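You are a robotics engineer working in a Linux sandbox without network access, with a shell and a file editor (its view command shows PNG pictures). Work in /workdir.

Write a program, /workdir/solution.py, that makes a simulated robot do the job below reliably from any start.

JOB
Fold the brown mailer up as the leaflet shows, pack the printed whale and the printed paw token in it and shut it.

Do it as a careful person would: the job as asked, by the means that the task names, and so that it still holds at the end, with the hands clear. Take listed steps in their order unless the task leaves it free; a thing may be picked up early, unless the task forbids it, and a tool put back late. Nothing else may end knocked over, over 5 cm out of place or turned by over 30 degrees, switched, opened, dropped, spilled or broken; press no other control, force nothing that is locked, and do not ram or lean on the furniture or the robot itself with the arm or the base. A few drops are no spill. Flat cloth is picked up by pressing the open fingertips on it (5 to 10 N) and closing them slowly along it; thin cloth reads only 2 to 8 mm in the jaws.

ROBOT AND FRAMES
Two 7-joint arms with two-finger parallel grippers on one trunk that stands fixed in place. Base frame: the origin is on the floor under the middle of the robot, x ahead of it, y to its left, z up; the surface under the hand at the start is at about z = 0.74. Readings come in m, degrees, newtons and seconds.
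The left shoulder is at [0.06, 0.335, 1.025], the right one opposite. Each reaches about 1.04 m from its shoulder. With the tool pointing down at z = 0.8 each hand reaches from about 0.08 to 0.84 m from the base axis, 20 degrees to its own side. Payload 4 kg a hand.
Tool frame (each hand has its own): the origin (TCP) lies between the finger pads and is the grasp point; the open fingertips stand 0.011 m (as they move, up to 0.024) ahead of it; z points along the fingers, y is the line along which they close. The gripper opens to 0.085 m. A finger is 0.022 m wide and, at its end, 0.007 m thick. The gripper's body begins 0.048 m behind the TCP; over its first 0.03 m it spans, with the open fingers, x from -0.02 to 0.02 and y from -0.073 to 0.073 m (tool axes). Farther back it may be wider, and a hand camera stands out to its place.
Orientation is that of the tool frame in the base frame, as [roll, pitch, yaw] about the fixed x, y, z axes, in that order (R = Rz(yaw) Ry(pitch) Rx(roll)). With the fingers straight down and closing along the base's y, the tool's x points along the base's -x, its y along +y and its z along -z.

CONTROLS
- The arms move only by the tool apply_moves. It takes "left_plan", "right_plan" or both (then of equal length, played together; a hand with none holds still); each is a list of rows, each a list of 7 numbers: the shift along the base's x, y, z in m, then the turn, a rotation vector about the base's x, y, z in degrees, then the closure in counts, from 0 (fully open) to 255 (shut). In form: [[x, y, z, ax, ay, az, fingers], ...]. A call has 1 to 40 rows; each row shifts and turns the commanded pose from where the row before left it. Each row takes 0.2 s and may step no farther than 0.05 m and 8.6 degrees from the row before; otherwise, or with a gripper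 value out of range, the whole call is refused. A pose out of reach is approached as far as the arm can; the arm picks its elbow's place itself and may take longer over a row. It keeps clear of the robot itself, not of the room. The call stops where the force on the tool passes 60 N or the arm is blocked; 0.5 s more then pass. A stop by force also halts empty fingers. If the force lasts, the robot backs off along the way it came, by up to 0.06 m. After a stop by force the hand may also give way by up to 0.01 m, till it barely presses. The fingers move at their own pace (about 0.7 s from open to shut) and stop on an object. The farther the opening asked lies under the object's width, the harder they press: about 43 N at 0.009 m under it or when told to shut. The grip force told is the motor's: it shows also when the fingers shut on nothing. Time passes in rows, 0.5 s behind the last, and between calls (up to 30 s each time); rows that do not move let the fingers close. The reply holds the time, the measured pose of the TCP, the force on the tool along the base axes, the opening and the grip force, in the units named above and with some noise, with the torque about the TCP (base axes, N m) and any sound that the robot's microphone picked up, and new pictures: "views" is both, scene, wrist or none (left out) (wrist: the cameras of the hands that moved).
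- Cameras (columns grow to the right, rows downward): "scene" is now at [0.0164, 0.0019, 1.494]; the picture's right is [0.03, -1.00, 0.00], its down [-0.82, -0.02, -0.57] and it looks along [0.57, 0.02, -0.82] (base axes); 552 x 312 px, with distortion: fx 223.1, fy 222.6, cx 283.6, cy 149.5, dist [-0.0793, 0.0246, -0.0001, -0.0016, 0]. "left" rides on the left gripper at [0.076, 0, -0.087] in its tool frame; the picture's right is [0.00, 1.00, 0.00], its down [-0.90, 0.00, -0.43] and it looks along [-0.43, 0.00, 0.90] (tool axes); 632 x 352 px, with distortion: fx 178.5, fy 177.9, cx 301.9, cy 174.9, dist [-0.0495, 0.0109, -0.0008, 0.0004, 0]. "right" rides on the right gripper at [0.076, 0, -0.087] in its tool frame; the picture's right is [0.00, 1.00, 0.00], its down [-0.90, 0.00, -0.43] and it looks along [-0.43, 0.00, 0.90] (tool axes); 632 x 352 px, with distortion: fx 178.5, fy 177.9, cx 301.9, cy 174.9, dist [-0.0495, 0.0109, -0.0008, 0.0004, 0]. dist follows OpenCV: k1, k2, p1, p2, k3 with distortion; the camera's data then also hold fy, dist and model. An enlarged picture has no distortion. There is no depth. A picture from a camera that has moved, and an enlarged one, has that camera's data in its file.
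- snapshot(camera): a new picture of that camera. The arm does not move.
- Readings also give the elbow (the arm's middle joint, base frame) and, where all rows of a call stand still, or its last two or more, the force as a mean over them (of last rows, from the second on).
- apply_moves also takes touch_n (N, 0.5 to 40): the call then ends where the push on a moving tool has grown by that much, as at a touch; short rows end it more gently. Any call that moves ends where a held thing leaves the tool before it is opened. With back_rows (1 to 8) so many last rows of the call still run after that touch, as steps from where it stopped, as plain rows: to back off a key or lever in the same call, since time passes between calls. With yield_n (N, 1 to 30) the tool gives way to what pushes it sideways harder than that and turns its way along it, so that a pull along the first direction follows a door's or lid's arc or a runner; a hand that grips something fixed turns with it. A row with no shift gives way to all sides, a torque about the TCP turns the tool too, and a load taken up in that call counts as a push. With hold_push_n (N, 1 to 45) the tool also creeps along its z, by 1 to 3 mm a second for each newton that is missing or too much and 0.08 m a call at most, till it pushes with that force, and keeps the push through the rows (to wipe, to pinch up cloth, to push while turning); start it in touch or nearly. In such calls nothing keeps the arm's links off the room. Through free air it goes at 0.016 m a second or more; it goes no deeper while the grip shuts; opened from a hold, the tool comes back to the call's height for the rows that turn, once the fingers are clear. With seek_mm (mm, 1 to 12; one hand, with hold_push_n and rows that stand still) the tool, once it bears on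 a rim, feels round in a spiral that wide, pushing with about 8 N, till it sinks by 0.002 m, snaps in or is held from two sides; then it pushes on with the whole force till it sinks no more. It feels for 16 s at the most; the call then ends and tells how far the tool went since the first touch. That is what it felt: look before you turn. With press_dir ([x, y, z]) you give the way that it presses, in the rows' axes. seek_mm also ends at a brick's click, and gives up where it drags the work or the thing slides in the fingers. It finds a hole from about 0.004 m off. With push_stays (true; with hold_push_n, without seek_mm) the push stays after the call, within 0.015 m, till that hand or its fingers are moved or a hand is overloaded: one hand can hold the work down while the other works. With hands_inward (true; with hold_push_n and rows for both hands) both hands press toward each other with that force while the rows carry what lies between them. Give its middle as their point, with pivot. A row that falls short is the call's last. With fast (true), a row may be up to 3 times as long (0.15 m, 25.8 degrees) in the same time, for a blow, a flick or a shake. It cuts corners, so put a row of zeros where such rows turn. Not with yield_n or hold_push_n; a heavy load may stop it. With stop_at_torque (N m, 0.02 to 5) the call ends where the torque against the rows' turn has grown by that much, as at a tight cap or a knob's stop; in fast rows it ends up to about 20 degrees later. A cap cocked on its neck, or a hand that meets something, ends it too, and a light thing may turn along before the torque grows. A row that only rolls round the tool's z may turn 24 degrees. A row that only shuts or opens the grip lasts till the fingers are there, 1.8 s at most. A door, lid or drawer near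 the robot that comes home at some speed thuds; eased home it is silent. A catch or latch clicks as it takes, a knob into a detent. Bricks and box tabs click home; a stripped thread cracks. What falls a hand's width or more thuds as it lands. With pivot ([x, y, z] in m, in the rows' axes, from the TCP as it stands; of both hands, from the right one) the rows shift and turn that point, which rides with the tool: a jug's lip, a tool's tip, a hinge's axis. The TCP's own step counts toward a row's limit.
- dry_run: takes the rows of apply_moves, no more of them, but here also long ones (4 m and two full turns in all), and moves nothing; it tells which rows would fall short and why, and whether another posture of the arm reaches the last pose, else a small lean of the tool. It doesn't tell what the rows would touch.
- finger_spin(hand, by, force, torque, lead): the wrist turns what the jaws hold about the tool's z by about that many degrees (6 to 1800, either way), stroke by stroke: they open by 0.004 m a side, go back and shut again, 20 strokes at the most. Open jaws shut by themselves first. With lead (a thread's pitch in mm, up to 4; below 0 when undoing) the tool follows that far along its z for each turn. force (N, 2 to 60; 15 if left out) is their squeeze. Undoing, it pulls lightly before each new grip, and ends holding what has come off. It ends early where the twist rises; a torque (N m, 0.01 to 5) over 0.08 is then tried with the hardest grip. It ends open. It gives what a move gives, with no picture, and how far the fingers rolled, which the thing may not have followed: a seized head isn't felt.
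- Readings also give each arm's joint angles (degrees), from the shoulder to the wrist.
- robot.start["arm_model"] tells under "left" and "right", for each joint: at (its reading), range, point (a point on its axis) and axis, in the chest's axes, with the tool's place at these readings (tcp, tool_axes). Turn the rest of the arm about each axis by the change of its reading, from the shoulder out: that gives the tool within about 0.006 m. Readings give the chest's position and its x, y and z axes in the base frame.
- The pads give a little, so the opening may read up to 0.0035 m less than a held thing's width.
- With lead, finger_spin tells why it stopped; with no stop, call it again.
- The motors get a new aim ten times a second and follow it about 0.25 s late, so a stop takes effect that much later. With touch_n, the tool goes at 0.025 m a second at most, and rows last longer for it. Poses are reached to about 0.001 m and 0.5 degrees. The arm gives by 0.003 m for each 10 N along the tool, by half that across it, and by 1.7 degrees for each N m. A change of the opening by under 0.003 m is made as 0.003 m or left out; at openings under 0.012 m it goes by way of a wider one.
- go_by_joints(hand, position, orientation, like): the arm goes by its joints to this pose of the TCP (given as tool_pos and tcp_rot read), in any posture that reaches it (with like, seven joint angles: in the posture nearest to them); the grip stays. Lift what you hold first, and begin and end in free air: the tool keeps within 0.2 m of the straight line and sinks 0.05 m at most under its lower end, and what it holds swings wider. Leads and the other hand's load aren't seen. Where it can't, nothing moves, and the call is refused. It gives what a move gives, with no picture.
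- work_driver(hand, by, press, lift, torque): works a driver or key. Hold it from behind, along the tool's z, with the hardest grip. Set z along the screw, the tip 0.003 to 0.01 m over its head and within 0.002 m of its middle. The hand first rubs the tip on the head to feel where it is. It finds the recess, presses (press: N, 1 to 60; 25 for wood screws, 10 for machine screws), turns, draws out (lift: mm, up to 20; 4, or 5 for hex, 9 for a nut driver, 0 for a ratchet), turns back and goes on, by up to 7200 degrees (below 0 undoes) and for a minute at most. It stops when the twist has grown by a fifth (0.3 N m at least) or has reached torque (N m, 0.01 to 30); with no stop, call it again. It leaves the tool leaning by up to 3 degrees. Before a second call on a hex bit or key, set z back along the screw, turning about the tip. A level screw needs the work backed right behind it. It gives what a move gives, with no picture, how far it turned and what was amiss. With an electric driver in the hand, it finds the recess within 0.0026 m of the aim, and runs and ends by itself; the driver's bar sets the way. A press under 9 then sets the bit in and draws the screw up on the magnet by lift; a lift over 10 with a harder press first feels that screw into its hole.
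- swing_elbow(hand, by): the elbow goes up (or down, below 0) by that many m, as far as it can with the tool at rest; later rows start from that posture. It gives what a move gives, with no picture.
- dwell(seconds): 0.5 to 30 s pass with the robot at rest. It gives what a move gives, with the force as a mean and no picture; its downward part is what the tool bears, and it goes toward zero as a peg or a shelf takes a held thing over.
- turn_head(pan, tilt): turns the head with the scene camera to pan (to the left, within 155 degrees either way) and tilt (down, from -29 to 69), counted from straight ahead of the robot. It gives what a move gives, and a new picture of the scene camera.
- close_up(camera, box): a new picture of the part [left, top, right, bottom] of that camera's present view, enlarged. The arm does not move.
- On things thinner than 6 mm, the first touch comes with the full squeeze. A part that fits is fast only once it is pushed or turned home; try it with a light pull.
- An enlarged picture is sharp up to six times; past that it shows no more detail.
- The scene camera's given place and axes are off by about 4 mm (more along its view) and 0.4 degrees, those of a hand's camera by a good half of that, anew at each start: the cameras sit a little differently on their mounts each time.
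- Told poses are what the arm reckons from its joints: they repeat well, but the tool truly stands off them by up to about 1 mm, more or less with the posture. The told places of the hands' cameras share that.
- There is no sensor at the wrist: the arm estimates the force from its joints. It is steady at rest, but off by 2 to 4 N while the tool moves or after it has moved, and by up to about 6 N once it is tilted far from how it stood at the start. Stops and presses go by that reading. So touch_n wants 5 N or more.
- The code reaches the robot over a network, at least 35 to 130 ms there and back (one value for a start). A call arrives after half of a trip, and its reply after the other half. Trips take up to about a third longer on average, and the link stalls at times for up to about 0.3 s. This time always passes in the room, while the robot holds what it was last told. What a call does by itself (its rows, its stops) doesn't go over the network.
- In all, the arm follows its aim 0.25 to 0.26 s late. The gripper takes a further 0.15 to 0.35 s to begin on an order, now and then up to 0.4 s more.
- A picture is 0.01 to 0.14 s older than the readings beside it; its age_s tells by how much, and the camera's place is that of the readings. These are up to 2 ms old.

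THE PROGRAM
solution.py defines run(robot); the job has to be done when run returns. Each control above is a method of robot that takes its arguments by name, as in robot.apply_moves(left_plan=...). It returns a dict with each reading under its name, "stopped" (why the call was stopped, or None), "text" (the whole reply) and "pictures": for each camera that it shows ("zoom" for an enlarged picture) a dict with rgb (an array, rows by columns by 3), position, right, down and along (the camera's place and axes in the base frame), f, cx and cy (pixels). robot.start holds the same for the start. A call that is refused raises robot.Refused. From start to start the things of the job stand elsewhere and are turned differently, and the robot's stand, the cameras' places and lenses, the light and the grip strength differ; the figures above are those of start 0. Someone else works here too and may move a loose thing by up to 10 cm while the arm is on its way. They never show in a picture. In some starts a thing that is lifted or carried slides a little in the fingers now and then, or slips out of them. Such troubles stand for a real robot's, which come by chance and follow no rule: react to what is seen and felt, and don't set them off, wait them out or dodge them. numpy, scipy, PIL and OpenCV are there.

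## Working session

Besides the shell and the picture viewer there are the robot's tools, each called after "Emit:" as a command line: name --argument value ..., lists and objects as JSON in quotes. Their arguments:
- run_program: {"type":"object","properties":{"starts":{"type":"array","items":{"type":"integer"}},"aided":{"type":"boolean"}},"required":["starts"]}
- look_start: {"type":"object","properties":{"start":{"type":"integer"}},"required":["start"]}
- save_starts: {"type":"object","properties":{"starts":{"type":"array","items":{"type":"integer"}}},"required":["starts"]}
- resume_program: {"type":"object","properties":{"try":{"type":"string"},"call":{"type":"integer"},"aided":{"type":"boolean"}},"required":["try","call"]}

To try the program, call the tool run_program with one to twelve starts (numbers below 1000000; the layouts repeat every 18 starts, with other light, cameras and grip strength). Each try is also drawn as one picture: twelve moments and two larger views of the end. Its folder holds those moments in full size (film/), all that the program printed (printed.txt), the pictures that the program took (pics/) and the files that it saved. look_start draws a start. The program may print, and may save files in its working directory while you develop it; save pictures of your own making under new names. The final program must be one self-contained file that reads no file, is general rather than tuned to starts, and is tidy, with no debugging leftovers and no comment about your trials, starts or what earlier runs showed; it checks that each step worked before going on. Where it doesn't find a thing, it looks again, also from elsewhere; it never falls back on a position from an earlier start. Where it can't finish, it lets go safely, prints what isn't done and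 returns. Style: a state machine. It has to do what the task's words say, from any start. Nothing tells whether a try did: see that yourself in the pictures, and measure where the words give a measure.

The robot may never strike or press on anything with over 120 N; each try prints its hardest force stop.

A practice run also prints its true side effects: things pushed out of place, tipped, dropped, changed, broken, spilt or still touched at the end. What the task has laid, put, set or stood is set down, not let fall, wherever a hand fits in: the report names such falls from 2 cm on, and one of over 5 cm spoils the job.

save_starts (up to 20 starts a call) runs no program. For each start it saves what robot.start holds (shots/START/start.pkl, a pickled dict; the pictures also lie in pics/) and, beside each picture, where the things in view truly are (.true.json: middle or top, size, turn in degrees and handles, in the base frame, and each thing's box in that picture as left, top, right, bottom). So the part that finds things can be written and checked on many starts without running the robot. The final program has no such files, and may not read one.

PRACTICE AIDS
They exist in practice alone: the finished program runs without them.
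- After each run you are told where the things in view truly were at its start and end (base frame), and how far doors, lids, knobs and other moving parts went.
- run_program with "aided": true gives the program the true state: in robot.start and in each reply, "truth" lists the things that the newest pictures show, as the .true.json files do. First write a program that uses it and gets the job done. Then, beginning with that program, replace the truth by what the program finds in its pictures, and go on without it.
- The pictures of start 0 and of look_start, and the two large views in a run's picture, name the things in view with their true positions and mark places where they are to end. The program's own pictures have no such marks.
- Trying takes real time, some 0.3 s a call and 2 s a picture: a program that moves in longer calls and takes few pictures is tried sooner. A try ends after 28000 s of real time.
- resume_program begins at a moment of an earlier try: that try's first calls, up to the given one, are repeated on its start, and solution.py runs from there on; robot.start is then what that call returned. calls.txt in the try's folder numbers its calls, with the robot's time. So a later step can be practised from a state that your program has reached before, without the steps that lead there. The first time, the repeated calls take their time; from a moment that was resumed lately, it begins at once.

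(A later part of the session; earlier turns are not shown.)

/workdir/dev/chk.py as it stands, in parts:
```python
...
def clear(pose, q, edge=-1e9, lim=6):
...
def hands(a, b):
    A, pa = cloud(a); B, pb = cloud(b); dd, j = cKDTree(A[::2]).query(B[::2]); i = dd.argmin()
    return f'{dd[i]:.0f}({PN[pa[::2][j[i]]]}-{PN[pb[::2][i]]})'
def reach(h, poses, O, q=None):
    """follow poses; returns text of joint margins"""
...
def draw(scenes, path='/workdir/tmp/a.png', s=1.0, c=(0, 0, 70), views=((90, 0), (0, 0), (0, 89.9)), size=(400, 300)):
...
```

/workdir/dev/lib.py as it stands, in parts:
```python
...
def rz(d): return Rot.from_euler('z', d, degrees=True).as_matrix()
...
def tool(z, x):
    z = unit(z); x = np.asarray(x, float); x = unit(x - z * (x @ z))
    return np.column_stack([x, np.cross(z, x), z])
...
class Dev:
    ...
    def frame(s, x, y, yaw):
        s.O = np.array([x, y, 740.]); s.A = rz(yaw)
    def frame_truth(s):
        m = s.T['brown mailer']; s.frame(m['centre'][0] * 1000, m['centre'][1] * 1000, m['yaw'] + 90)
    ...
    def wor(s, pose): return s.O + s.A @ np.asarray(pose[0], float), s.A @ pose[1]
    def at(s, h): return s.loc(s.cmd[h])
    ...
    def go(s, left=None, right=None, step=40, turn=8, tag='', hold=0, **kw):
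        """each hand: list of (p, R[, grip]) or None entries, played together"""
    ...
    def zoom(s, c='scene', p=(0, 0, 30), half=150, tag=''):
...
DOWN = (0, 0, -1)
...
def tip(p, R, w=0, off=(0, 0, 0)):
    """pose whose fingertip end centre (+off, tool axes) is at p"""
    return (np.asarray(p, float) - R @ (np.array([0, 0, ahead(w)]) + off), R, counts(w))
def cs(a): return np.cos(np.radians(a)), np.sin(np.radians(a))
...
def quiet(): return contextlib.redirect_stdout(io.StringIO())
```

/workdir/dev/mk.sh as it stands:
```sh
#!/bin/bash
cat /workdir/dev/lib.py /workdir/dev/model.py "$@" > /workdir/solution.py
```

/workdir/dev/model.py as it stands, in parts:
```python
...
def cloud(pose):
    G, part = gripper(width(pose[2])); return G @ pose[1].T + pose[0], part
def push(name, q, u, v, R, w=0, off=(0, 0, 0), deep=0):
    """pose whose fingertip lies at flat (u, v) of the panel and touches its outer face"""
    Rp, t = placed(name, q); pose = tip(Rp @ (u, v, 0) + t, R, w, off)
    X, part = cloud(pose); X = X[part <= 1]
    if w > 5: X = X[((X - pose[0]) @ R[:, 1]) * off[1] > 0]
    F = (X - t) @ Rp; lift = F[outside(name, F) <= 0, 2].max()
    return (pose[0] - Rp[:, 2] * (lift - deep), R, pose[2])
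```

View /workdir/start0/pics/000_scene.png

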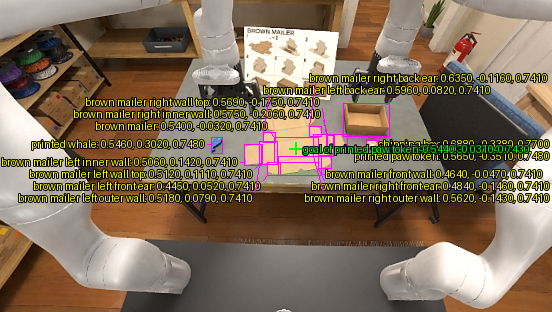

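View /workdir/tmp/leaf.png

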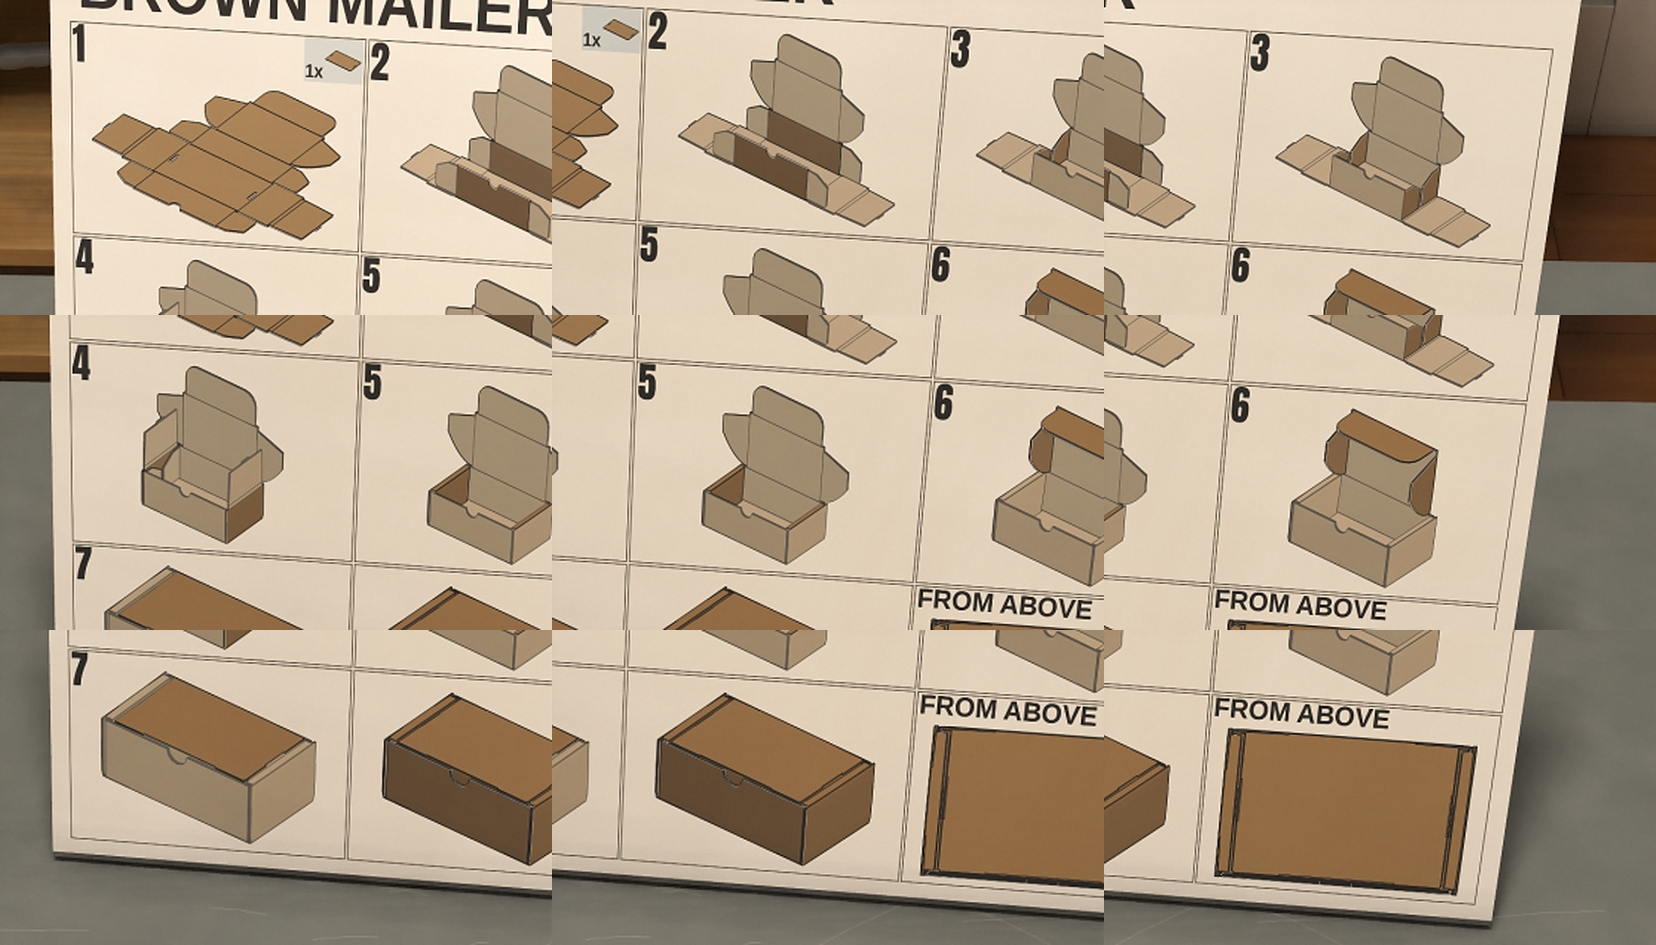

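```bash
cd /workdir; python3 dev/sheet.py 002 2 1.0 2 5; cat shots/0/pics/000_scene.true.json | python3 -c "
import json,sys
d=json.load(sys.stdin)
for t in (d if isinstance(d,list) else d.get('things',d)): print(t)
" | cut -c1-420 | head -20
```

```text
/workdir/runs/002_start0 4
{'name': 'brown mailer', 'centre': [0.54, -0.032, 0.741], 'size': [0.166, 0.098, 0.003], 'yaw': -79.0, 'tilt': 0, 'foot_top_z': [0.74, 0.743], 'box': [274, 137, 318, 162]}
{'name': 'printed whale', 'centre': [0.546, 0.302, 0.748], 'size': [0.078, 0.035, 0.016], 'yaw': 154.0, 'tilt': 0, 'foot_top_z': [0.74, 0.756], 'box': [211, 137, 222, 153]}
{'name': 'brown mailer inside', 'top': [0.544, -0.031, 0.743], 'size': [0.122, 0.071], 'yaw': -79.0}
{'name': 'printed paw token', 'centre': [0.565, -0.351, 0.748], 'size': [0.046, 0.046, 0.016], 'yaw': -108.0, 'tilt': 0, 'foot_top_z': [0.74, 0.756], 'box': [366, 140, 378, 150]}
{'name': 'brown mailer left inner wall', 'centre': [0.506, 0.142, 0.741], 'handles': [[0.502, 0.163, 0.741]], 'moves': 'turns', 'axis': [0.98, 0.19, 0.0], 'pivot': [0.512, 0.114, 0.741], 'now': -0.0, 'shut_open': [90.0, 0.0], 'box': [244, 144, 261, 165]}
{'name': 'brown mailer right front ear', 'centre': [0.484, -0.146, 0.741], 'handles': [[0.491, -0.161, 0.741]], 'moves': 'turns', 'axis': [-0.98, -0.19, 0.0], 'pivot': [0.478, -0.126, 0.741], 'now': -0.0, 'shut_open': [90.0, 0.0], 'box': [318, 155, 331, 168]}
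{'name': 'brown mailer right inner wall', 'centre': [0.575, -0.206, 0.741], 'handles': [[0.579, -0.227, 0.741]], 'moves': 'turns', 'axis': [-0.98, -0.19, 0.0], 'pivot': [0.569, -0.178, 0.741], 'now': -0.0, 'shut_open': [90.0, 0.0], 'box': [327, 134, 347, 153]}
{'name': 'brown mailer right wall top', 'centre': [0.569, -0.175, 0.741], 'moves': 'turns', 'axis': [-0.98, -0.19, 0.0], 'pivot': [0.568, -0.172, 0.741], 'now': -0.0, 'shut_open': [90.0, 0.0], 'box': [326, 135, 334, 153]}
{'name': 'brown mailer left wall top', 'centre': [0.512, 0.111, 0.741], 'moves': 'turns', 'axis': [0.98, 0.19, 0.0], 'pivot': [0.513, 0.108, 0.741], 'now': -0.0, 'shut_open': [90.0, 0.0], 'box': [259, 144, 262, 163]}
{'name': 'brown mailer left front ear', 'centre': [0.445, 0.052, 0.741], 'handles': [[0.446, 0.069, 0.741]], 'moves': 'turns', 'axis': [0.98, 0.19, 0.0], 'pivot': [0.447, 0.031, 0.741], 'now': -0.0, 'shut_open': [90.0, 0.0], 'box': [267, 162, 280, 175]}
{'name': 'brown mailer right outer wall', 'centre': [0.562, -0.143, 0.741], 'moves': 'turns', 'axis': [-0.98, -0.19, 0.0], 'pivot': [0.556, -0.114, 0.741], 'now': -0.0, 'shut_open': [90.0, 0.0], 'box': [313, 134, 333, 156]}
{'name': 'brown mailer left outer wall', 'centre': [0.518, 0.079, 0.741], 'moves': 'turns', 'axis': [0.98, 0.19, 0.0], 'pivot': [0.524, 0.05, 0.741], 'now': -0.0, 'shut_open': [90.0, 0.0], 'box': [259, 141, 277, 164]}
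{'name': 'brown mailer left back ear', 'centre': [0.596, 0.082, 0.741], 'handles': [[0.59, 0.097, 0.741]], 'moves': 'turns', 'axis': [0.98, 0.19, 0.0], 'pivot': [0.603, 0.062, 0.741], 'now': 0.0, 'shut_open': [90.0, 0.0], 'box': [263, 132, 275, 142]}
{'name': 'brown mailer right back ear', 'centre': [0.635, -0.116, 0.741], 'handles': [[0.635, -0.132, 0.741]], 'moves': 'turns', 'axis': [-0.98, -0.19, 0.0], 'pivot': [0.634, -0.095, 0.741], 'now': 0.0, 'shut_open': [90.0, 0.0], 'box': [309, 126, 321, 136]}
{'name': 'brown mailer front wall', 'centre': [0.464, -0.047, 0.741], 'moves': 'turns', 'axis': [-0.19, 0.98, 0.0], 'pivot': [0.492, -0.041, 0.741], 'now': 0.0, 'shut_open': [90.0, 0.0], 'box': [278, 156, 321, 175]}
{'name': 'shipping box', 'centre': [0.688, -0.338, 0.77], 'size': [0.17, 0.13, 0.06], 'yaw': 87.0, 'tilt': 0, 'foot_top_z': [0.74, 0.8], 'box': [343, 103, 389, 136]}
```

```bash
cd /workdir; cat runs/014_start0/calls.txt | tr '\n' ';'; echo; cut -c1-230 runs/014_start0/printed.txt | head -40
cat > dev/e11.py <<'EOF'
def dry(d, h, poses, tag):
    cur = d.cmd[h]; rows = []
    for p in poses:
        t = d.wor(p); rows.append([*map(float, (t[0]-cur[0])/1000), *map(float, Rot.from_matrix(t[1] @ cur[1].T).as_rotvec(degrees=True)), 255]); cur = t
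    try: r = d.robot.dry_run(**{h+'_plan': rows}); print(tag, r['text'][:330].replace('\n',' / '))
    except d.robot.Refused as e: print(tag, 'REF', str(e)[:200])
def run(robot):
    d = Dev(robot); d.frame(0,0,0); d.verbose=False
    d.go(left=tip((450,250,250),tool(DOWN,(-1,0,0))), right=tip((400,-100,150),tool(DOWN,(0,1,0))))
    for x in (215,245,275):
        for y in (-25,40):
            for t in (60,70):
                c,s=cs(t); R=tool((c,0,-s),(0,1,0))
                dry(d,'right',[tip((x+40,y,60),R),tip((x,y,-10),R)],f'{x} {y} {t}')
EOF
dev/mk.sh dev/e11.py
```

```text
1 2.9 s apply_moves;2 4.3 s apply_moves;3 6.1 s apply_moves;4 9.5 s apply_moves;5 10.3 s apply_moves;6 14.7 s apply_moves;7 15.7 s apply_moves;8 18.1 s apply_moves;9 20.6 s apply_moves;10 23.7 s apply_moves;11 28.8 s apply_moves;12 30.4 s apply_moves;13 30.4 s close_up;14 33.8 s apply_moves;15 36.2 s apply_moves;16 38.8 s apply_moves;17 41.2 s apply_moves;18 43.8 s apply_moves;19 74.4 s dwell;20 76.8 s apply_moves;21 80.2 s apply_moves;22 82.5 s apply_moves;23 85.9 s apply_moves;24 88.3 s apply_moves;25 91.9 s apply_moves;26 94.3 s apply_moves;27 98.1 s apply_moves;28 101.2 s apply_moves;29 131.8 s dwell;30 131.9 s close_up;
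#3 t6 press | L [10.5 -0.5 14.3] e[ 0.5 -0.5  7.6] 0.1d F[-2.8  4.8 10.2] w85.7
#4 t10 slide | L [13.9 -0.8 12.3] e[ 3.9 -0.8  5.6] 0.4d F[5.4 2.5 8. ] w87.1  >  | M [17. -7.  1.] yaw 2.0 tilt 0
#5 t10  | L [10.4  0.1 51.7] e[0. 0. 0.] 0.0d F[-0.8  2.2 -0.1] w85.3 STOP stopped in row 2 (left hand): the held thing left the tool; the commanded pose is now the measured one  >  | M [17. -6.  2.] yaw 2.0 tilt 0
#8 t18  | L [41.4  9.1 29.6] e[0. 0. 0.] 0.0d F[0.2 2.9 4. ] w0.0 STOP touch  >  | M [0. 0. 1.] yaw 2.0 tilt 0
#9 t21 hold | L [41.5  9.2 28.3] e[0. 0. 0.] 0.0d F[-5.5  9.5 33.8] w0.0  >  | M [-0. -1.  1.] yaw 2.0 tilt 0
#12 t30 under | R [-120.8  -26.7   -1. ] e[-3.3 -1.7 -1.6] 0.5d F[-4.9  0.9  0.3] w0.0  > FW=0.6 | M [-0. -1.  1.] yaw 2.0 tilt 0
#13 zoom scene   > FW=0.7 | M [-0. -1.  1.] yaw 2.0 tilt 0
#14 t34 to 90 | R [-70.5 -27.   59.2] e[-1.8 -2.  -2.3] 0.4d F[-3.4  0.  -1.9] w0.0  > FW=86.7 LOW=0.5 ROW=0.6 | M [ 1. -1.  2.] yaw 2.0 tilt 0
#15 t36   back | R [-111.7  -26.1   32.6] e[-1.1 -1.1 -0.5] 0.4d F[0.7 1.4 1.2] w0.0  > FW=42.5 LOW=0.5 ROW=0.6 | M [ 1. -1.  1.] yaw 2.0 tilt 0
#16 t39 to 90 | R [-69.5 -26.5  60.7] e[-0.8 -1.5 -0.8] 0.4d F[-2.7  0.2  0. ] w0.0  > FW=87.4 LOW=0.5 ROW=0.6 | M [ 1. -1.  1.] yaw 2.0 tilt 0
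#17 t41   back | R [-111.6  -26.4   32.5] e[-1.  -1.4 -0.6] 0.4d F[-1.   0.7 -0.1] w0.0  > FW=45.1 LOW=0.5 ROW=0.6 | M [ 1. -1.  1.] yaw 2.0 tilt 0
#18 t44 to 90 | R [-69.5 -26.7  60.7] e[-0.8 -1.7 -0.8] 0.4d F[-2.3  1.5 -0.5] w0.0  > FW=87.5 LOW=0.5 ROW=0.6 | M [ 1. -1.  1.] yaw 2.0 tilt 0
#19 t74 dwelt | R [-69.5 -26.8  60.7] e[-0.8 -1.8 -0.8] 0.4d F[-1.6  0.4  0. ] w0.0  > FW=86.8 LOW=0.5 ROW=0.6 | M [ 1.9 -2.1  1. ] yaw 2.0 tilt 0
#20 t77   back | R [-111.3  -26.1   32.4] e[-0.7 -1.1 -0.7] 0.4d F[0.7 0.6 1.8] w0.0  > FW=50.2 LOW=0.5 ROW=0.6 | M [ 1.9 -2.1  1. ] yaw 2.0 tilt 0
#21 t80 to 120 | R [-48.4 -26.   57.4] e[-1.2 -1.   0.9] 0.4d F[-4.5 -0.6  1.7] w0.0  > FW=112.9 LOW=0.5 ROW=0.6 | M [ 1.9 -2.1  1. ] yaw 2.0 tilt 0
#22 t82   back | R [-102.1  -26.5   44.8] e[-0.5 -1.5 -0.6] 0.4d F[-0.7  1.5  1.6] w0.0  > FW=57.2 LOW=0.5 ROW=0.6 | M [ 1.9 -2.1  1. ] yaw 2.0 tilt 0
#23 t86 to 140 | R [-35.3 -26.1  48.7] e[ 0.3 -1.1  1.2] 0.5d F[-2.7 -0.2  5. ] w0.0  > FW=134.8 LFE=-1.0 RFE=-1.0 | M [ 1.9 -2.1  1. ] yaw 2.0 tilt 0
#24 t88   back | R [-94.2 -26.3  52. ] e[-0.2 -1.3 -0.2] 0.4d F[0.2 0.7 2.3] w0.0  > FW=69.0 LFE=-1.1 RFE=-1.1 | M [ 1.9 -2.1  1. ] yaw 2.0 tilt 0
#25 t92 to 155 | R [-31.8 -25.6  43.8] e[-2.5 -0.6  5.5] 0.3d F[-6.8 -0.7 13.5] w0.0  > FW=143.4 LFE=-17.9 RFE=-17.9 | M [ 1.9 -2.1  1. ] yaw 2.0 tilt 0
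#26 t94   back | R [-88.8 -26.2  55.5] e[-0.6 -1.2 -0.5] 0.4d F[-0.1  0.7  0.4] w0.0  > FW=75.9 LFE=-5.3 RFE=-5.3 | M [ 1.9 -2.1  1. ] yaw 2.0 tilt 0
#27 t98 to 170 | R [-28.9 -25.9  38.6] e[-3.3 -0.9 10.8] 0.6d F[-11.4  -3.9  25.8] w0.0  > FW=153.0 LFE=-47.5 RFE=-47.5 | M [ 1.9 -2.1  1. ] yaw 2.0 tilt 0
#28 t101   back | R [-83.5 -25.9  58.3] e[-0.3 -0.9 -0.1] 0.4d F[ 0.1 -1.7  2.3] w0.0  > FW=82.8 LFE=-30.3 RFE=-30.3 | M [ 1.9 -2.1  1. ] yaw 2.0 tilt 0
#29 t132 dwelt | R [-83.5 -26.   58.3] e[-0.3 -1.  -0.1] 0.4d F[-0.1 -1.9  2.5] w0.0  > FW=82.8 LFE=-30.3 RFE=-30.3 | M [ 2.9 -2.1  1. ] yaw 2.0 tilt 0
#30 zoom scene   > FW=82.8 LFE=-30.3 RFE=-30.3 | M [ 2.9 -2.1  1. ] yaw 2.0 tilt 0
```

Emit:
run_program --starts '[0]' --aided true

```text
start 0: the program ran to its end; ended at 4 s after 13 calls; force stops 0; side effects: none; picture: runs/015_start0/film.png
truly, at the start (base frame, m): brown mailer middle [0.54, -0.032, 0.741], turned -79.0 degrees; printed whale middle [0.546, 0.302, 0.748], turned 154.0 degrees; brown mailer inside top [0.544, -0.031, 0.743], turned -79.0 degrees; printed paw token middle [0.565, -0.351, 0.748], turned -108.0 degrees; brown mailer left inner wall middle [0.506, 0.142, 0.741], turned to -0.0 degrees (shut 90.0, open 0.0); brown mailer right front ear middle [0.484, -0.146, 0.741], turned to -0.0 degrees (shut 90.0, open 0.0); brown mailer right inner wall middle [0.575, -0.206, 0.741], turned to -0.0 degrees (shut 90.0, open 0.0); brown mailer right wall top middle [0.569, -0.175, 0.741], turned to -0.0 degrees (shut 90.0, open 0.0); brown mailer left wall top middle [0.512, 0.111, 0.741], turned to -0.0 degrees (shut 90.0, open 0.0); brown mailer left front ear middle [0.445, 0.052, 0.741], turned to -0.0 degrees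 (shut 90.0, open 0.0); brown mailer right outer wall middle [0.562, -0.143, 0.741], turned to -0.0 degrees (shut 90.0, open 0.0); brown mailer left outer wall middle [0.518, 0.079, 0.741], turned to -0.0 degrees (shut 90.0, open 0.0); brown mailer left back ear middle [0.596, 0.082, 0.741], turned to 0.0 degrees (shut 90.0, open 0.0); brown mailer right back ear middle [0.635, -0.116, 0.741], turned to 0.0 degrees (shut 90.0, open 0.0); brown mailer front wall middle [0.464, -0.047, 0.741], turned to 0.0 degrees (shut 90.0, open 0.0); shipping box middle [0.688, -0.338, 0.77], turned 87.0 degrees
truly, at the end (base frame, m): brown mailer middle [0.54, -0.032, 0.741], turned -79.0 degrees; printed whale middle [0.546, 0.302, 0.748], turned 154.0 degrees; brown mailer inside top [0.544, -0.031, 0.743], turned -79.0 degrees; printed paw token middle [0.565, -0.351, 0.748], turned -108.0 degrees; brown mailer front wall middle [0.464, -0.047, 0.741], turned to 0.0 degrees (shut 90.0, open 0.0); brown mailer right front ear middle [0.484, -0.146, 0.741], turned to -0.0 degrees (shut 90.0, open 0.0); brown mailer left front ear middle [0.445, 0.052, 0.741], turned to -0.0 degrees (shut 90.0, open 0.0); brown mailer right outer wall middle [0.562, -0.143, 0.741], turned to -0.0 degrees (shut 90.0, open 0.0); brown mailer right wall top middle [0.569, -0.175, 0.741], turned to -0.0 degrees (shut 90.0, open 0.0); brown mailer right inner wall middle [0.575, -0.206, 0.741], turned to -0.0 degrees (shut 90.0, open 0.0); brown mailer left outer wall middle [0.518, 0.079, 0.741], turned to -0.0 degrees (shut 90.0, open 0.0); brown mailer back wall middle [0.618, -0.017, 0.741], turned to -0.0 degrees (shut 90.0, open 0.0); brown mailer right back ear middle [0.635, -0.116, 0.741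], turned to 0.0 degrees (shut 90.0, open 0.0); brown mailer left wall top middle [0.512, 0.111, 0.741], turned to -0.0 degrees (shut 90.0, open 0.0); brown mailer left inner wall middle [0.506, 0.142, 0.741], turned to -0.0 degrees (shut 90.0, open 0.0); brown mailer left back ear middle [0.596, 0.082, 0.741], turned to 0.0 degrees (shut 90.0, open 0.0)
truly, parts that move: brown mailer left inner wall turns from 90 (shut) to 0 (open) degrees: -0 at the start, -0 to -0 on the way, -0 at the end; brown mailer right front ear turns from 90 (shut) to 0 (open) degrees: -0 at the start, -0 to -0 on the way, -0 at the end; brown mailer right inner wall turns from 90 (shut) to 0 (open) degrees: -0 at the start, -0 to -0 on the way, -0 at the end; brown mailer right wall top turns from 90 (shut) to 0 (open) degrees: -0 at the start, -0 to -0 on the way, -0 at the end; brown mailer left wall top turns from 90 (shut) to 0 (open) degrees: -0 at the start, -0 to -0 on the way, -0 at the end; brown mailer left front ear turns from 90 (shut) to 0 (open) degrees: -0 at the start, -0 to -0 on the way, -0 at the end; brown mailer right outer wall turns from 90 (shut) to 0 (open) degrees: -0 at the start, -0 to -0 on the way, -0 at the end; brown mailer left outer wall turns from 90 (shut) to 0 (open) degrees: -0 at the start, -0 to -0 on the way, -0 at the end
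215 -25 60 every row is in reach
215 -25 70 every row is in reach
215 40 60 every row is in reach
215 40 70 every row is in reach
245 -25 60 every row is in reach
245 -25 70 every row is in reach
245 40 60 every row is in reach
245 40 70 every row is in reach
275 -25 60 every row is in reach
275 -25 70 every row is in reach
275 40 60 every row is in reach
275 40 70 every row is in reach
```

```bash
cd /workdir; cat > tmp/c2.py <<'EOF'
exec(open('/workdir/dev/chk.py').read())
RB=tool((-.15,-cs(38)[0],-cs(38)[1]),(0,0,1))
RA=tool((cs(45)[0],0,-cs(45)[1]),(-1,0,0))
A=tip((-22,-20,3+8),RA,60)
B0=tip((226,48,12),RB)
for th in (8,12,16,20,28): print('entry',th,clear(B0,{'BW':th}))
ps=[B0]
for th in (12,20,40,60,80,100,120,134):
    q={'BW':th}; p=push('TF',q,226,50,RB); ps.append(p)
    print(th,p[0],clear(p,q),clear(A,q,-57),hands(A,p))
for x in (370,495):
  for y in (0,):
    print(x,y,'B',reach('left',ps,(x,y)));print('   A',reach('right',[tip((-95,-20,-5),RA,60),A],(x,y)))
draw([({'BW':20},[ps[2],A]),({'BW':134},[ps[-1],A])],s=.7,c=(20,0,100))
# front wall
print('FW')
HL=tool((0,-cs(62)[0],-cs(62)[1]),(-1,0,0)); H=tip((22,0,3+3),HL)
c,s=cs(60); R=tool((c,0,-s),(0,1,0)); ps=[]
for th in (60,80,100,120,134):
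    q={'BW':72,'FW':th}; p=push('FW',q,-91,-25,R); ps.append(p)
    print(th,p[0],clear(p,q),clear(H,q),hands(H,p))
for x in (370,495): print(x,reach('left',[H],(x,0)),reach('right',ps,(x,0)))
EOF
python3 tmp/c2.py
```

```text
entry 8 {'TF:pad': -1, 'table:pad': 3}
entry 12 {'TF:pad': -1, 'TF:link': 4, 'table:pad': 3}
entry 16 {'TF:link': 1, 'table:pad': 3}
entry 20 {'table:pad': 3}
entry 28 {'table:pad': 3}
12 [231.5  68.9  25.9] {'TF:pad': 0, 'TF:link': 6, 'table:pad': 2} {'base:pad': 0, 'table:pad': 3} 226(pad-link)
20 [228.2  68.9  51.2] {'TF:pad': 0} {'base:pad': 0, 'table:pad': 3} 230(pad-link)
40 [203.1  68.9 112.3] {'TF:pad': 0} {'base:pad': 0, 'table:pad': 3} 224(pad-pad)
60 [156.6  68.9 160.6] {'TF:back': 0} {'base:pad': 0, 'table:pad': 3} 205(pad-pad)
80 [ 95.9  68.9 188.4] {'TF:back': 0} {'base:pad': 0, 'table:pad': 3} 170(link-pad)
100 [ 31.   68.9 192.2] {'TF:back': 0} {'base:pad': 0, 'table:pad': 3} 128(body-pad)
120 [-26.6  68.9 174.9] {'TF:pad': 0} {'base:pad': 0, 'table:pad': 3} 78(link-pad)
134 [-62.   68.9 151.6] {'TF:pad': 0} {'base:pad': 0, 'table:pad': 3} 40(link-pad)
370 0 B 50/J2 49/J2 51/J2 57/J2 54/J4 43/J4 30/J4 19/J4 12/J4 q=[-41  58 -71 133   2  15  85]
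   A 14/J4 14/J4 q=[ 68  51 -16 131 101  58   2]
495 0 B 25/J4 24/J4 27/J4 40/J4 50/J6 58/J6 55/J4 43/J4 35/J4 q=[-35  59 -62 110  -6  33  95]
   A 17/J4 22/J4 q=[ 48  52 -16 123 113  53  15]
FW
60 [-92.3 -25.   53. ] {'FW:back': 0} {'base:pad': 0, 'table:pad': 3} 46(cam-cam)
80 [-76.7 -25.   62.4] {'FW:back': 0} {'base:pad': 0, 'table:pad': 3} 35(cam-cam)
100 [-60.6 -25.   65. ] {'FW:pad': 0} {'base:pad': 0, 'table:pad': 3} 26(cam-cam)
120 [-44.4 -25.   61.4] {'FW:pad': 0} {'base:pad': 0, 'table:pad': 3} 16(cam-cam)
134 [-34.4 -25.   55.1] {'FW:pad': 0} {'base:pad': 0, 'table:pad': 3} 6(cam-cam)
370 25/J4 q=[ -3  53 -45 120  63  10  94] 14/J4 15/J4 16/J4 16/J4 17/J4 q=[ 44  41 -33 128  89  49 -61]
495 48/J4 q=[-14  71 -66  97  60  38 113] 23/J4 24/J4 26/J4 28/J4 29/J4 q=[ 29  44 -32 116  91  43 -40]
```

View /workdir/tmp/a.png

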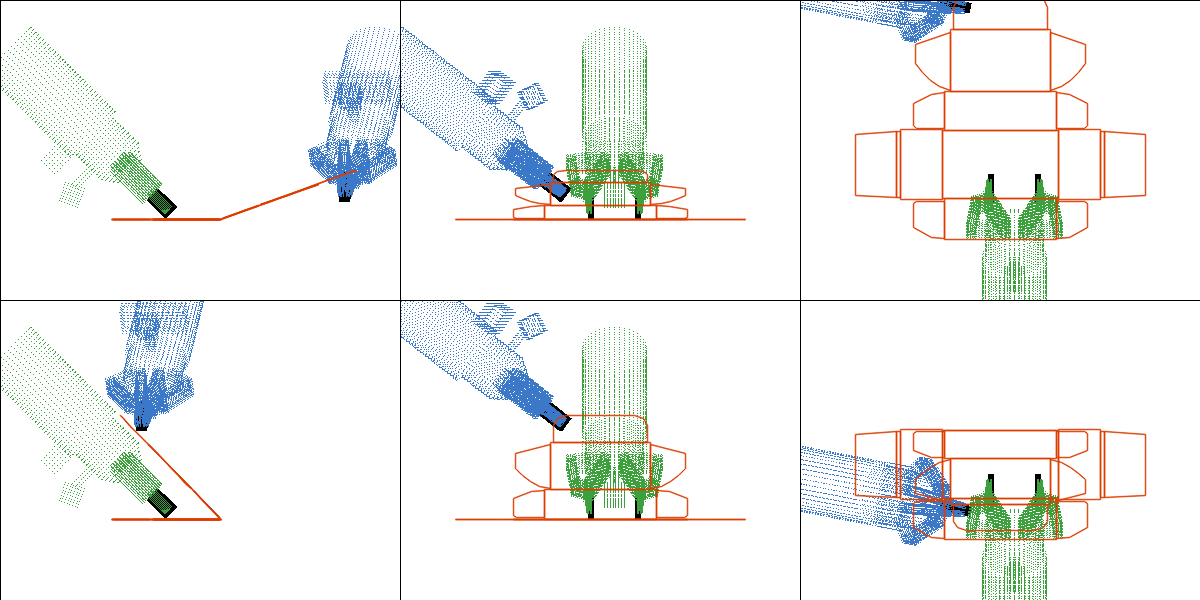

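```bash
cd /workdir; cat > dev/st.py <<'EOF'
EDGE = 372
V = tool(DOWN, (-1, 0, 0))
def lean_robot(t): return tool((cs(t)[0], 0, -cs(t)[1]), (-1, 0, 0))
def up(d, h, dz=30, back=0):
    p, R = d.at(h); t = (p + (0, 0, dz) - R[:, 2] * back, R)
    with quiet():
        for _ in range(2):
            if not d.go(**{h: t}, step=12)['stopped']: break
def rest_on(pose, z=3):
    X, part = cloud(pose); return (pose[0] + (0, 0, z - X[part <= 1, 2].min()), *pose[1:])
def over(pose, dz, back=0): return (pose[0] + (0, 0, dz) - pose[1][:, 2] * back, *pose[1:])
def hold(d, h, pose, n=35):
    pose = rest_on(pose)
    d.go(**{h: over(pose, 6)}, hold=1)
    with quiet(): d.go(**{h: over(pose, -8)}, step=2, touch_n=6)
    d.go(**{h: (None, None)}, hold=6, hold_push_n=n, press_dir=[0, 0, -1], push_stays=True, tag='hold')
def look(d, tag='', half=200, p=(0, 0, 40)): d.zoom('scene', p, half, tag)
def slide(d, h, x, y, yaw=0, u=10, w=85, z0=60, R=V):
    for k in range(3):
        d.frame_truth(); O, A = d.O.copy(), d.A.copy(); now = np.degrees(np.arctan2(A[1, 0], A[0, 0]))
        if np.hypot(O[0] - x, O[1] - y) < 2.5 and abs(now - yaw) < 1.1: break
        s = 1 if h == 'left' else -1; dy = yaw - now
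        G = rz(-now + s * max(0, -s * dy)) @ R
        P = rest_on(tip((u, 0, 0), G, w))
        with quiet():
            d.go(**{h: [over(P, z0 if k == 0 else 15), over(P, 6)]}, hold=1)
            d.go(**{h: over(P, -8)}, step=4, hold=1)
            g = 1.12; d.frame(O[0] + (x - O[0]) * g, O[1] + (y - O[1]) * g, now + dy * g)
            d.go(**{h: over(P, -8)}, step=10, turn=2, hold=1)
            up(d, h, 24)
            if d.T['brown mailer']['t'] != d.k: look(d)
        print('slid', d.T['brown mailer']['centre'], d.T['brown mailer']['yaw'] + 90)
    d.frame_truth()
def back_wall(d):
    RB = tool((-.15, -cs(32)[0], -cs(32)[1]), (0, 0, 1)); RA = lean_robot(45)
    B0 = rest_on(tip((226, 50, 0), RB), 4); A0 = rest_on(tip((-88, -20, 0), RA, 60))
    d.go(left=tip((150, 150, 150), rz(90) @ V), right=over(A0, 120))
    d.go(left=[(B0[0] + (8, 60, 60), RB), (B0[0] + (8, 60, 6), RB)], right=[over(A0, 40), over(A0, 6)])
    d.go(right=over(A0, -11), step=3, hold=1, tag='seesaw')
    look(d)
    d.go(left=B0, step=15, tag='under')
    d.go(right=over(A0, 15), step=4, tag='let down')
    A = tip((-20, -20, 0), RA, 60)
    d.go(right=over(rest_on(A), 25))
    hold(d, 'right', A)
    P = lambda th: push('TF', {'BW': th}, 226, 50, RB)
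    d.go(left=[P(a) for a in (15, 22, 30, 40, 50, 60)], tag='60', hold=1)
    look(d)
    d.go(left=[P(a) for a in (70, 80, 90, 100, 110, 120, 130)], tag='130', hold=1)
    d.go(left=[P(a) for a in (135, 139)], tag='139', hold=15)
    look(d)
    d.go(left=[P(a) for a in (130, 120, 110, 100, 90, 80, 70, 60, 55)], tag='back', hold=1)
    p = P(55); d.go(left=(p[0] + (0, 90, 20), RB))
    up(d, 'right', 25)
def front_wall(d):
    HL = tool((0, -cs(62)[0], -cs(62)[1]), (-1, 0, 0)); H = tip((22, 0, 0), HL); phi = 55; R = lean_robot(phi)
    d.go(right=[tip((-110, -25, 50), R, 0), tip((-135, -25, 25), R, 0)])
    d.go(left=[tip((100, 190, 200), rz(45) @ V), tip((0, 150, 130), HL), over(H, 70), over(H, 20)])
    hold(d, 'left', H)
    def P(th, back=0):
        c2, s2 = cs(th); e = np.array((-c2, 0, s2)); n = np.array((s2, 0, c2)); Hg = np.array((-49, -25, 1.5))
        q = Hg + 58.5 * e - 1.5 * n + 16 * R[:, 2] if th < phi else Hg + 42.5 * e - 1.5 * n
        return tip(q + 11 * R[:, 0] - (back, 0, 0), R, 0)
    d.go(right=[P(-3, 15), P(-3)], tag='under', step=15)
    d.go(right=[P(a) for a in range(5, 56, 10)], tag='55', hold=1)
    Q = lambda th: push('FW', {'FW': th}, -91, -25, R)
    d.go(right=[Q(a) for a in (65, 80, 95, 110, 125, 136)], tag='136', hold=15)
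    look(d, half=150)
    d.go(right=[Q(a) for a in (125, 110, 95, 80, 65, 55)], tag='back', hold=1)
    d.go(right=tip((-120, -100, 90), R))
    up(d, 'left', 25)
EOF
cat > dev/e12.py <<'EOF'
def run(robot):
    d = Dev(robot); d.frame_truth()
    d.go(left=tip((10,0,150),d.A.T@V,85), right=tip((-60,-225,200),d.A.T@V))
    slide(d,'left',EDGE+57,0)
    up(d,'left',100)
    back_wall(d)
    front_wall(d)
    look(d)
EOF
dev/mk.sh dev/st.py dev/e12.py
```

```text
(no output)
```

Emit:
run_program --starts '[0]' --aided true

```text
start 0: the program ran to its end; ended at 83 s after 48 calls; force stops 0; side effects: none; picture: runs/016_start0/film.png
truly, at the start (base frame, m): brown mailer middle [0.54, -0.032, 0.741], turned -79.0 degrees; printed whale middle [0.546, 0.302, 0.748], turned 154.0 degrees; brown mailer inside top [0.544, -0.031, 0.743], turned -79.0 degrees; printed paw token middle [0.565, -0.351, 0.748], turned -108.0 degrees; brown mailer left inner wall middle [0.506, 0.142, 0.741], turned to -0.0 degrees (shut 90.0, open 0.0); brown mailer right front ear middle [0.484, -0.146, 0.741], turned to -0.0 degrees (shut 90.0, open 0.0); brown mailer right inner wall middle [0.575, -0.206, 0.741], turned to -0.0 degrees (shut 90.0, open 0.0); brown mailer right wall top middle [0.569, -0.175, 0.741], turned to -0.0 degrees (shut 90.0, open 0.0); brown mailer left wall top middle [0.512, 0.111, 0.741], turned to -0.0 degrees (shut 90.0, open 0.0); brown mailer left front ear middle [0.445, 0.052, 0.741], turned to -0.0 degrees (shut 90.0, open 0.0); brown mailer right outer wall middle [0.562, -0.143, 0.741], turned to -0.0 degrees (shut 90.0, open 0.0); brown mailer left outer wall middle [0.518, 0.079, 0.741], turned to -0.0 degrees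 (shut 90.0, open 0.0); brown mailer left back ear middle [0.596, 0.082, 0.741], turned to 0.0 degrees (shut 90.0, open 0.0); brown mailer right back ear middle [0.635, -0.116, 0.741], turned to 0.0 degrees (shut 90.0, open 0.0); brown mailer front wall middle [0.464, -0.047, 0.741], turned to 0.0 degrees (shut 90.0, open 0.0); shipping box middle [0.688, -0.338, 0.77], turned 87.0 degrees
truly, at the end (base frame, m): brown mailer middle [0.428, -0.003, 0.741], turned -90.0 degrees; printed whale middle [0.546, 0.302, 0.748], turned 154.0 degrees; brown mailer inside top [0.432, -0.003, 0.743], turned -90.0 degrees; printed paw token middle [0.565, -0.351, 0.748], turned -108.0 degrees; brown mailer back wall middle [0.486, -0.003, 0.769], turned to 70.5 degrees (shut 90.0, open 0.0); brown mailer front wall middle [0.371, -0.003, 0.77], turned to 75.5 degrees (shut 90.0, open 0.0); brown mailer lid middle [0.511, -0.003, 0.842], turned to 1.2 degrees (shut 90.0, open 0.0); brown mailer left back ear middle [0.486, 0.099, 0.768], turned to 0.0 degrees (shut 90.0, open 0.0); brown mailer left outer wall middle [0.427, 0.11, 0.742], turned to 0.0 degrees (shut 90.0, open 0.0); brown mailer right front ear middle [0.371, -0.104, 0.769], turned to -1.0 degrees (shut 90.0, open 0.0); brown mailer right back ear middle [0.486, -0.104, 0.768], turned to 0.1 degrees (shut 90.0, open 0.0); brown mailer left front ear middle [0.371, 0.098, 0.769], turned to -1.0 degrees (shut 90.0, open 0.0); brown mailer left lid wing middle [0.511, 0.091, 0.842], turned to 0.1 degrees (shut 90.0, open 0.0); brown mailer right outer wall middle [0.428, -0.116, 0.742], turned to 0.0 degrees (shut 90.0, open 0.0); brown mailer right lid wing middle [0.511, -0.096, 0.842], turned to 0.0 degrees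 (shut 90.0, open 0.0); brown mailer left wall top middle [0.427, 0.143, 0.742], turned to 0.0 degrees (shut 90.0, open 0.0)
truly, parts that move: brown mailer left inner wall turns from 90 (shut) to 0 (open) degrees: -0 at the start, -0 to -0 on the way, -0 at the end; brown mailer right front ear turns from 90 (shut) to 0 (open) degrees: -0 at the start, -1 to -0 on the way, -1 at the end; brown mailer right inner wall turns from 90 (shut) to 0 (open) degrees: -0 at the start, -0 to -0 on the way, 0 at the end; brown mailer right wall top turns from 90 (shut) to 0 (open) degrees: -0 at the start, -0 to -0 on the way, 0 at the end; brown mailer left wall top turns from 90 (shut) to 0 (open) degrees: -0 at the start, -0 to -0 on the way, 0 at the end; brown mailer left front ear turns from 90 (shut) to 0 (open) degrees: -0 at the start, -1 to -0 on the way, -1 at the end; brown mailer right outer wall turns from 90 (shut) to 0 (open) degrees: -0 at the start, -0 to -0 on the way, 0 at the end; brown mailer left outer wall turns from 90 (shut) to 0 (open) degrees: -0 at the start, -0 to 0.1 on the way, 0 at the end
slid [0.428, -0.008, 0.742] -1.0
slid [0.429, -0.005, 0.742] -1.0
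slid [0.429, -0.003, 0.742] -1.0
#19 t31 seesaw | R [-101.4  -20.6   14. ] e[ 0.  -0.6  0.9] 0.2d F[1.2 2.1 3.2] w59.8  > FW=-2.1 | M [-2. -0. 10.] yaw -1.0 tilt 10
#20 zoom scene   > FW=-2.1 | M [-2. -0. 10.] yaw -1.0 tilt 10
#21 t32 under | L [230.   70.3  27.1] e[0.4 0.  1. ] 0.2d F[1.  2.9 1.8] w0.0  > FW=-2.1 | M [-2. -0. 10.] yaw -1.0 tilt 10
#22 t34 let down | R [-101.4  -20.8   39. ] e[ 0.  -0.8 -0.1] 0.3d F[0.7 0.3 0.2] w59.8  > FW=-1.6 | M [-1. -0.  8.] yaw -1.0 tilt 8
#26 t42 hold | R [-32.6 -19.8  22.8] e[0. 0. 0.] 0.0d F[-4.9 -0.8 34.9] w61.9  > BW=7.5 FW=-1.6 LID=5.5 | M [-1. -1.  1.] yaw -1.0 tilt 0
#27 t44 60 | L [156.1  70.5 160. ] e[0.2 0.2 1.1] 0.2d F[1.6 2.7 2.5] w0.0  > BW=52.3 FW=-1.6 LID=10.8 TF=2.1 | M [-1. -1.  1.] yaw -1.0 tilt 0
#28 zoom scene   > BW=52.3 FW=-1.6 LID=10.8 TF=2.1 | M [-1. -1.  1.] yaw -1.0 tilt 0
#29 t47 130 | L [-51.2  70.  158. ] e[ 0.7 -0.3  0.5] 0.1d F[0.3 3.1 1.9] w0.0  > BW=123.6 FW=-1.6 LID=8.1 TF=2.1 | M [-1. -1.  1.] yaw -1.0 tilt 0
#30 t51 139 | L [-66.   69.8 146.3] e[ 6.8 -0.6  6.6] 1.1d F[12.3  2.2 22.3] w0.0  > BW=129.5 FW=-1.6 LID=6.7 TF=2.8 | M [-2. -0.  1.] yaw 0.0 tilt 0
#31 zoom scene   > BW=129.5 FW=-1.5 LID=6.7 TF=2.8 | M [-2. -0.  1.] yaw 0.0 tilt 0
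#32 t54 back | L [169.6  70.2 149.1] e[ 0.7 -0.2  0.2] 0.1d F[1.4 2.6 2.3] w0.0  > BW=70.6 FW=-1.5 LID=1.3 TF=1.5 | M [-2.  1.  1.] yaw 0.0 tilt 0
#40 t70 hold | L [22.  11.7 24.6] e[0. 0. 0.] 0.0d F[-7.4 10.3 34.6] w0.0  > BW=70.6 FW=-1.5 LID=1.3 | M [-2. -0.  1.] yaw 0.0 tilt 0
#41 t71 under | R [-121.4  -25.4   -3.1] e[-0.3 -0.4 -0.5] 0.2d F[-0.7  0.6  0.8] w0.0  > BW=70.6 FW=-1.4 LID=1.3 | M [-2. -0.  1.] yaw 0.0 tilt 0
#42 t73 55 | R [-99.1 -25.3  49.2] e[-1.6 -0.3  0.2] 0.2d F[-4.4  1.  -0.7] w0.0  > BW=70.6 FW=54.8 LID=1.3 | M [-2. -0.  1.] yaw 0.0 tilt 0
#43 t78 136 | R [-35.7 -25.1  54. ] e[-0.7 -0.1  1.2] 0.4d F[-5.   2.1  3. ] w0.0  > BW=70.6 FW=134.8 LFE=-1.0 LID=1.3 RFE=-1.0 | M [-1. -0.  1.] yaw 0.0 tilt 0
#44 zoom scene   > BW=70.6 FW=134.8 LFE=-1.0 LID=1.3 RFE=-1.0 | M [-1. -0.  1.] yaw 0.0 tilt 0
#45 t80 back | R [-97.6 -26.   48.7] e[-0.3 -1.   0.1] 0.2d F[-0.5  0.6 -0.5] w0.0  > BW=70.6 FW=75.5 LFE=-1.0 LID=1.3 RFE=-1.0 | M [-1. -0.  1.] yaw 0.0 tilt 0
#48 zoom scene   > BW=70.5 FW=75.5 LFE=-1.0 LID=1.2 RFE=-1.0 | M [-1. -0.  1.] yaw 0.0 tilt 0
```

```bash
cd /workdir; python3 dev/sheet.py last 3 0.8 -5
```

```text
/workdir/runs/016_start0 5
```

View /workdir/tmp/sheet.png

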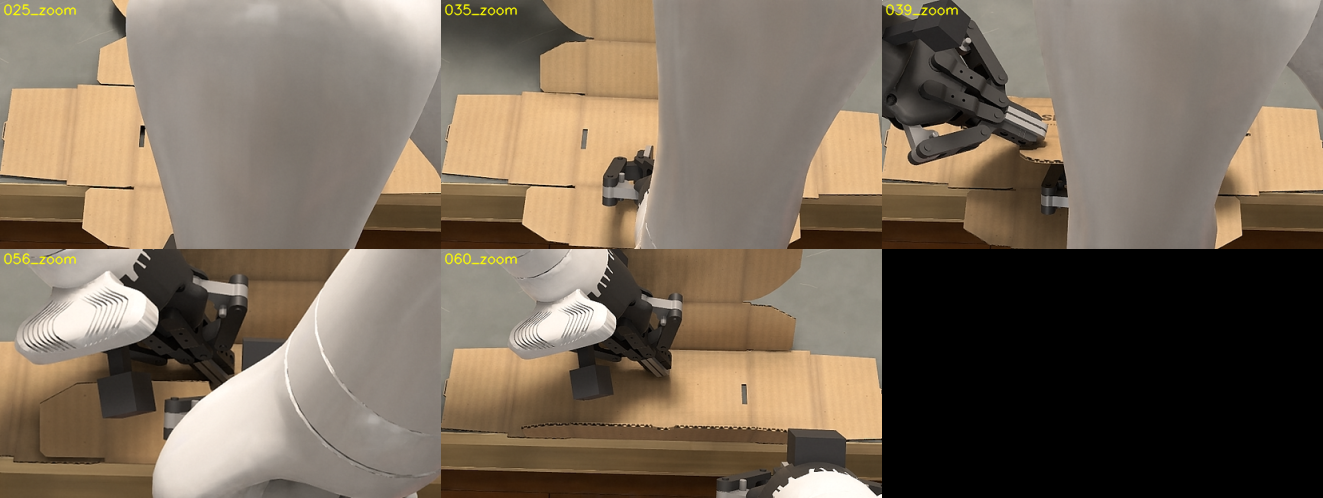

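```bash
cd /workdir; cat >> dev/st.py <<'EOF'
def ear_pose(n, e, wall, t=40):
    s = 1 if n[0] == 'L' else -1; k = -1 if n[1] == 'F' else 1
    a = np.interp(e, (0, 60, 160), (12, 12, -30)); l = np.interp(e, (0, 60), (26, 32))
    R = tool((-k * cs(a)[1] * cs(t)[0], -s * cs(a)[0] * cs(t)[0], -cs(t)[1]), (0, 0, 1))
    return push(n, {n[1] + 'W': wall, n: e}, k * 71, s * (80 + l), R)
EOF
cat > tmp/c3.py <<'EOF'
exec(open('/workdir/dev/chk.py').read()); exec(open('/workdir/dev/st.py').read())
A=rest_on(tip((0,-40,0),V,50))
sc=[]
for n,q0 in (('LFE',{'FW':75,'BW':70}),('LBE',{'FW':75,'BW':70,'LFE':80})):
  ps=[]
  for e in (-15,0,30,60,90,120,140,160):
    w=q0[n[1]+'W']; p=ear_pose(n,e,w); q={**q0,n:e}; ps.append(p)
    print(n,e,p[0],clear(p,q,lim=9),clear(A,q,lim=9),hands(A,p))
  for x in (370,495): print(x,reach('left',ps,(x,0)))
  sc.append((q,[p,A]))
draw(sc,s=1.2,c=(0,30,70))
EOF
python3 tmp/c3.py
```

```text
LFE -15 [-83.  118.3  31.8] {'LFE:back': 0, 'LFE:link': 9, 'table:pad': 8} {'base:pad': 0, 'table:pad': 3} 101(link-pad)
LFE 0 [-72.7 124.2  34.5] {'LFE:back': 0} {'base:pad': 0, 'table:pad': 3} 100(link-pad)
LFE 30 [-55.5 129.8  39.1] {'LFE:pad': 0} {'base:pad': 0, 'table:pad': 3} 98(link-pad)
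LFE 60 [-37.3 124.   44. ] {'LFE:pad': 0} {'base:pad': 0, 'table:pad': 3} 87(link-pad)
LFE 90 [-23.6 107.2  46.6] {'LFE:pad': 0} {'base:pad': 0, 'table:pad': 3} 67(link-pad)
LFE 120 [-19.3  89.9  46.7] {'LFE:pad': 0} {'base:pad': 0, 'table:pad': 3} 50(link-pad)
LFE 140 [-21.2  78.6  45.5] {'LFE:pad': 0} {'base:pad': 0, 'table:pad': 3} 40(link-pad)
LFE 160 [-26.6  69.1  43.4] {'LFE:pad': 0} {'base:pad': 0, 'table:pad': 3} 37(link-pad)
370 0/J4!111 0/J4!89 0/J4!53 0/J4!18 10/J4 20/J4 27/J4 32/J4 q=[-31  76 -63 113  25  36  86]
495 13/J4 15/J4 18/J4 21/J4 33/J4 45/J4 50/J2 48/J2 q=[-25  78 -62  87  16  54  97]
LBE -15 [ 86.  117.8  28.4] {'LBE:back': 0, 'LBE:link': 8, 'table:pad': 4} {'base:pad': 0, 'table:pad': 3} 103(link-pad)
LBE 0 [ 75.7 124.2  32.2] {'LBE:back': 0, 'table:pad': 8} {'base:pad': 0, 'table:pad': 3} 102(link-pad)
LBE 30 [ 57.7 130.   38.7] {'LBE:pad': 0} {'base:pad': 0, 'table:pad': 3} 99(link-pad)
LBE 60 [ 39.8 124.2  45.2] {'LBE:pad': 0} {'base:pad': 0, 'table:pad': 3} 87(link-pad)
LBE 90 [ 26.3 107.2  48.7] {'LBE:pad': 0} {'base:pad': 0, 'table:pad': 3} 67(link-pad)
LBE 120 [22.2 89.5 48.7] {'LBE:pad': 0} {'base:pad': 0, 'table:pad': 3} 49(link-pad)
LBE 140 [24.3 78.2 47. ] {'LFE:link': 3, 'LBE:pad': 0} {'base:pad': 0, 'table:pad': 3} 40(link-pad)
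LBE 160 [29.7 68.8 44.1] {'LFE:link': 5, 'LBE:pad': 0} {'base:pad': 0, 'table:pad': 3} 38(link-pad)
370 40/J4 38/J4 34/J4 31/J4 18/J4 8/J4 3/J4 0/J4!11 q=[-18  66 -44 145   6 -50  61]
495 52/J2 52/J2 52/J2 53/J2 42/J4 31/J4 26/J4 21/J4 q=[-26  67 -52 124  -1 -22  71]
```

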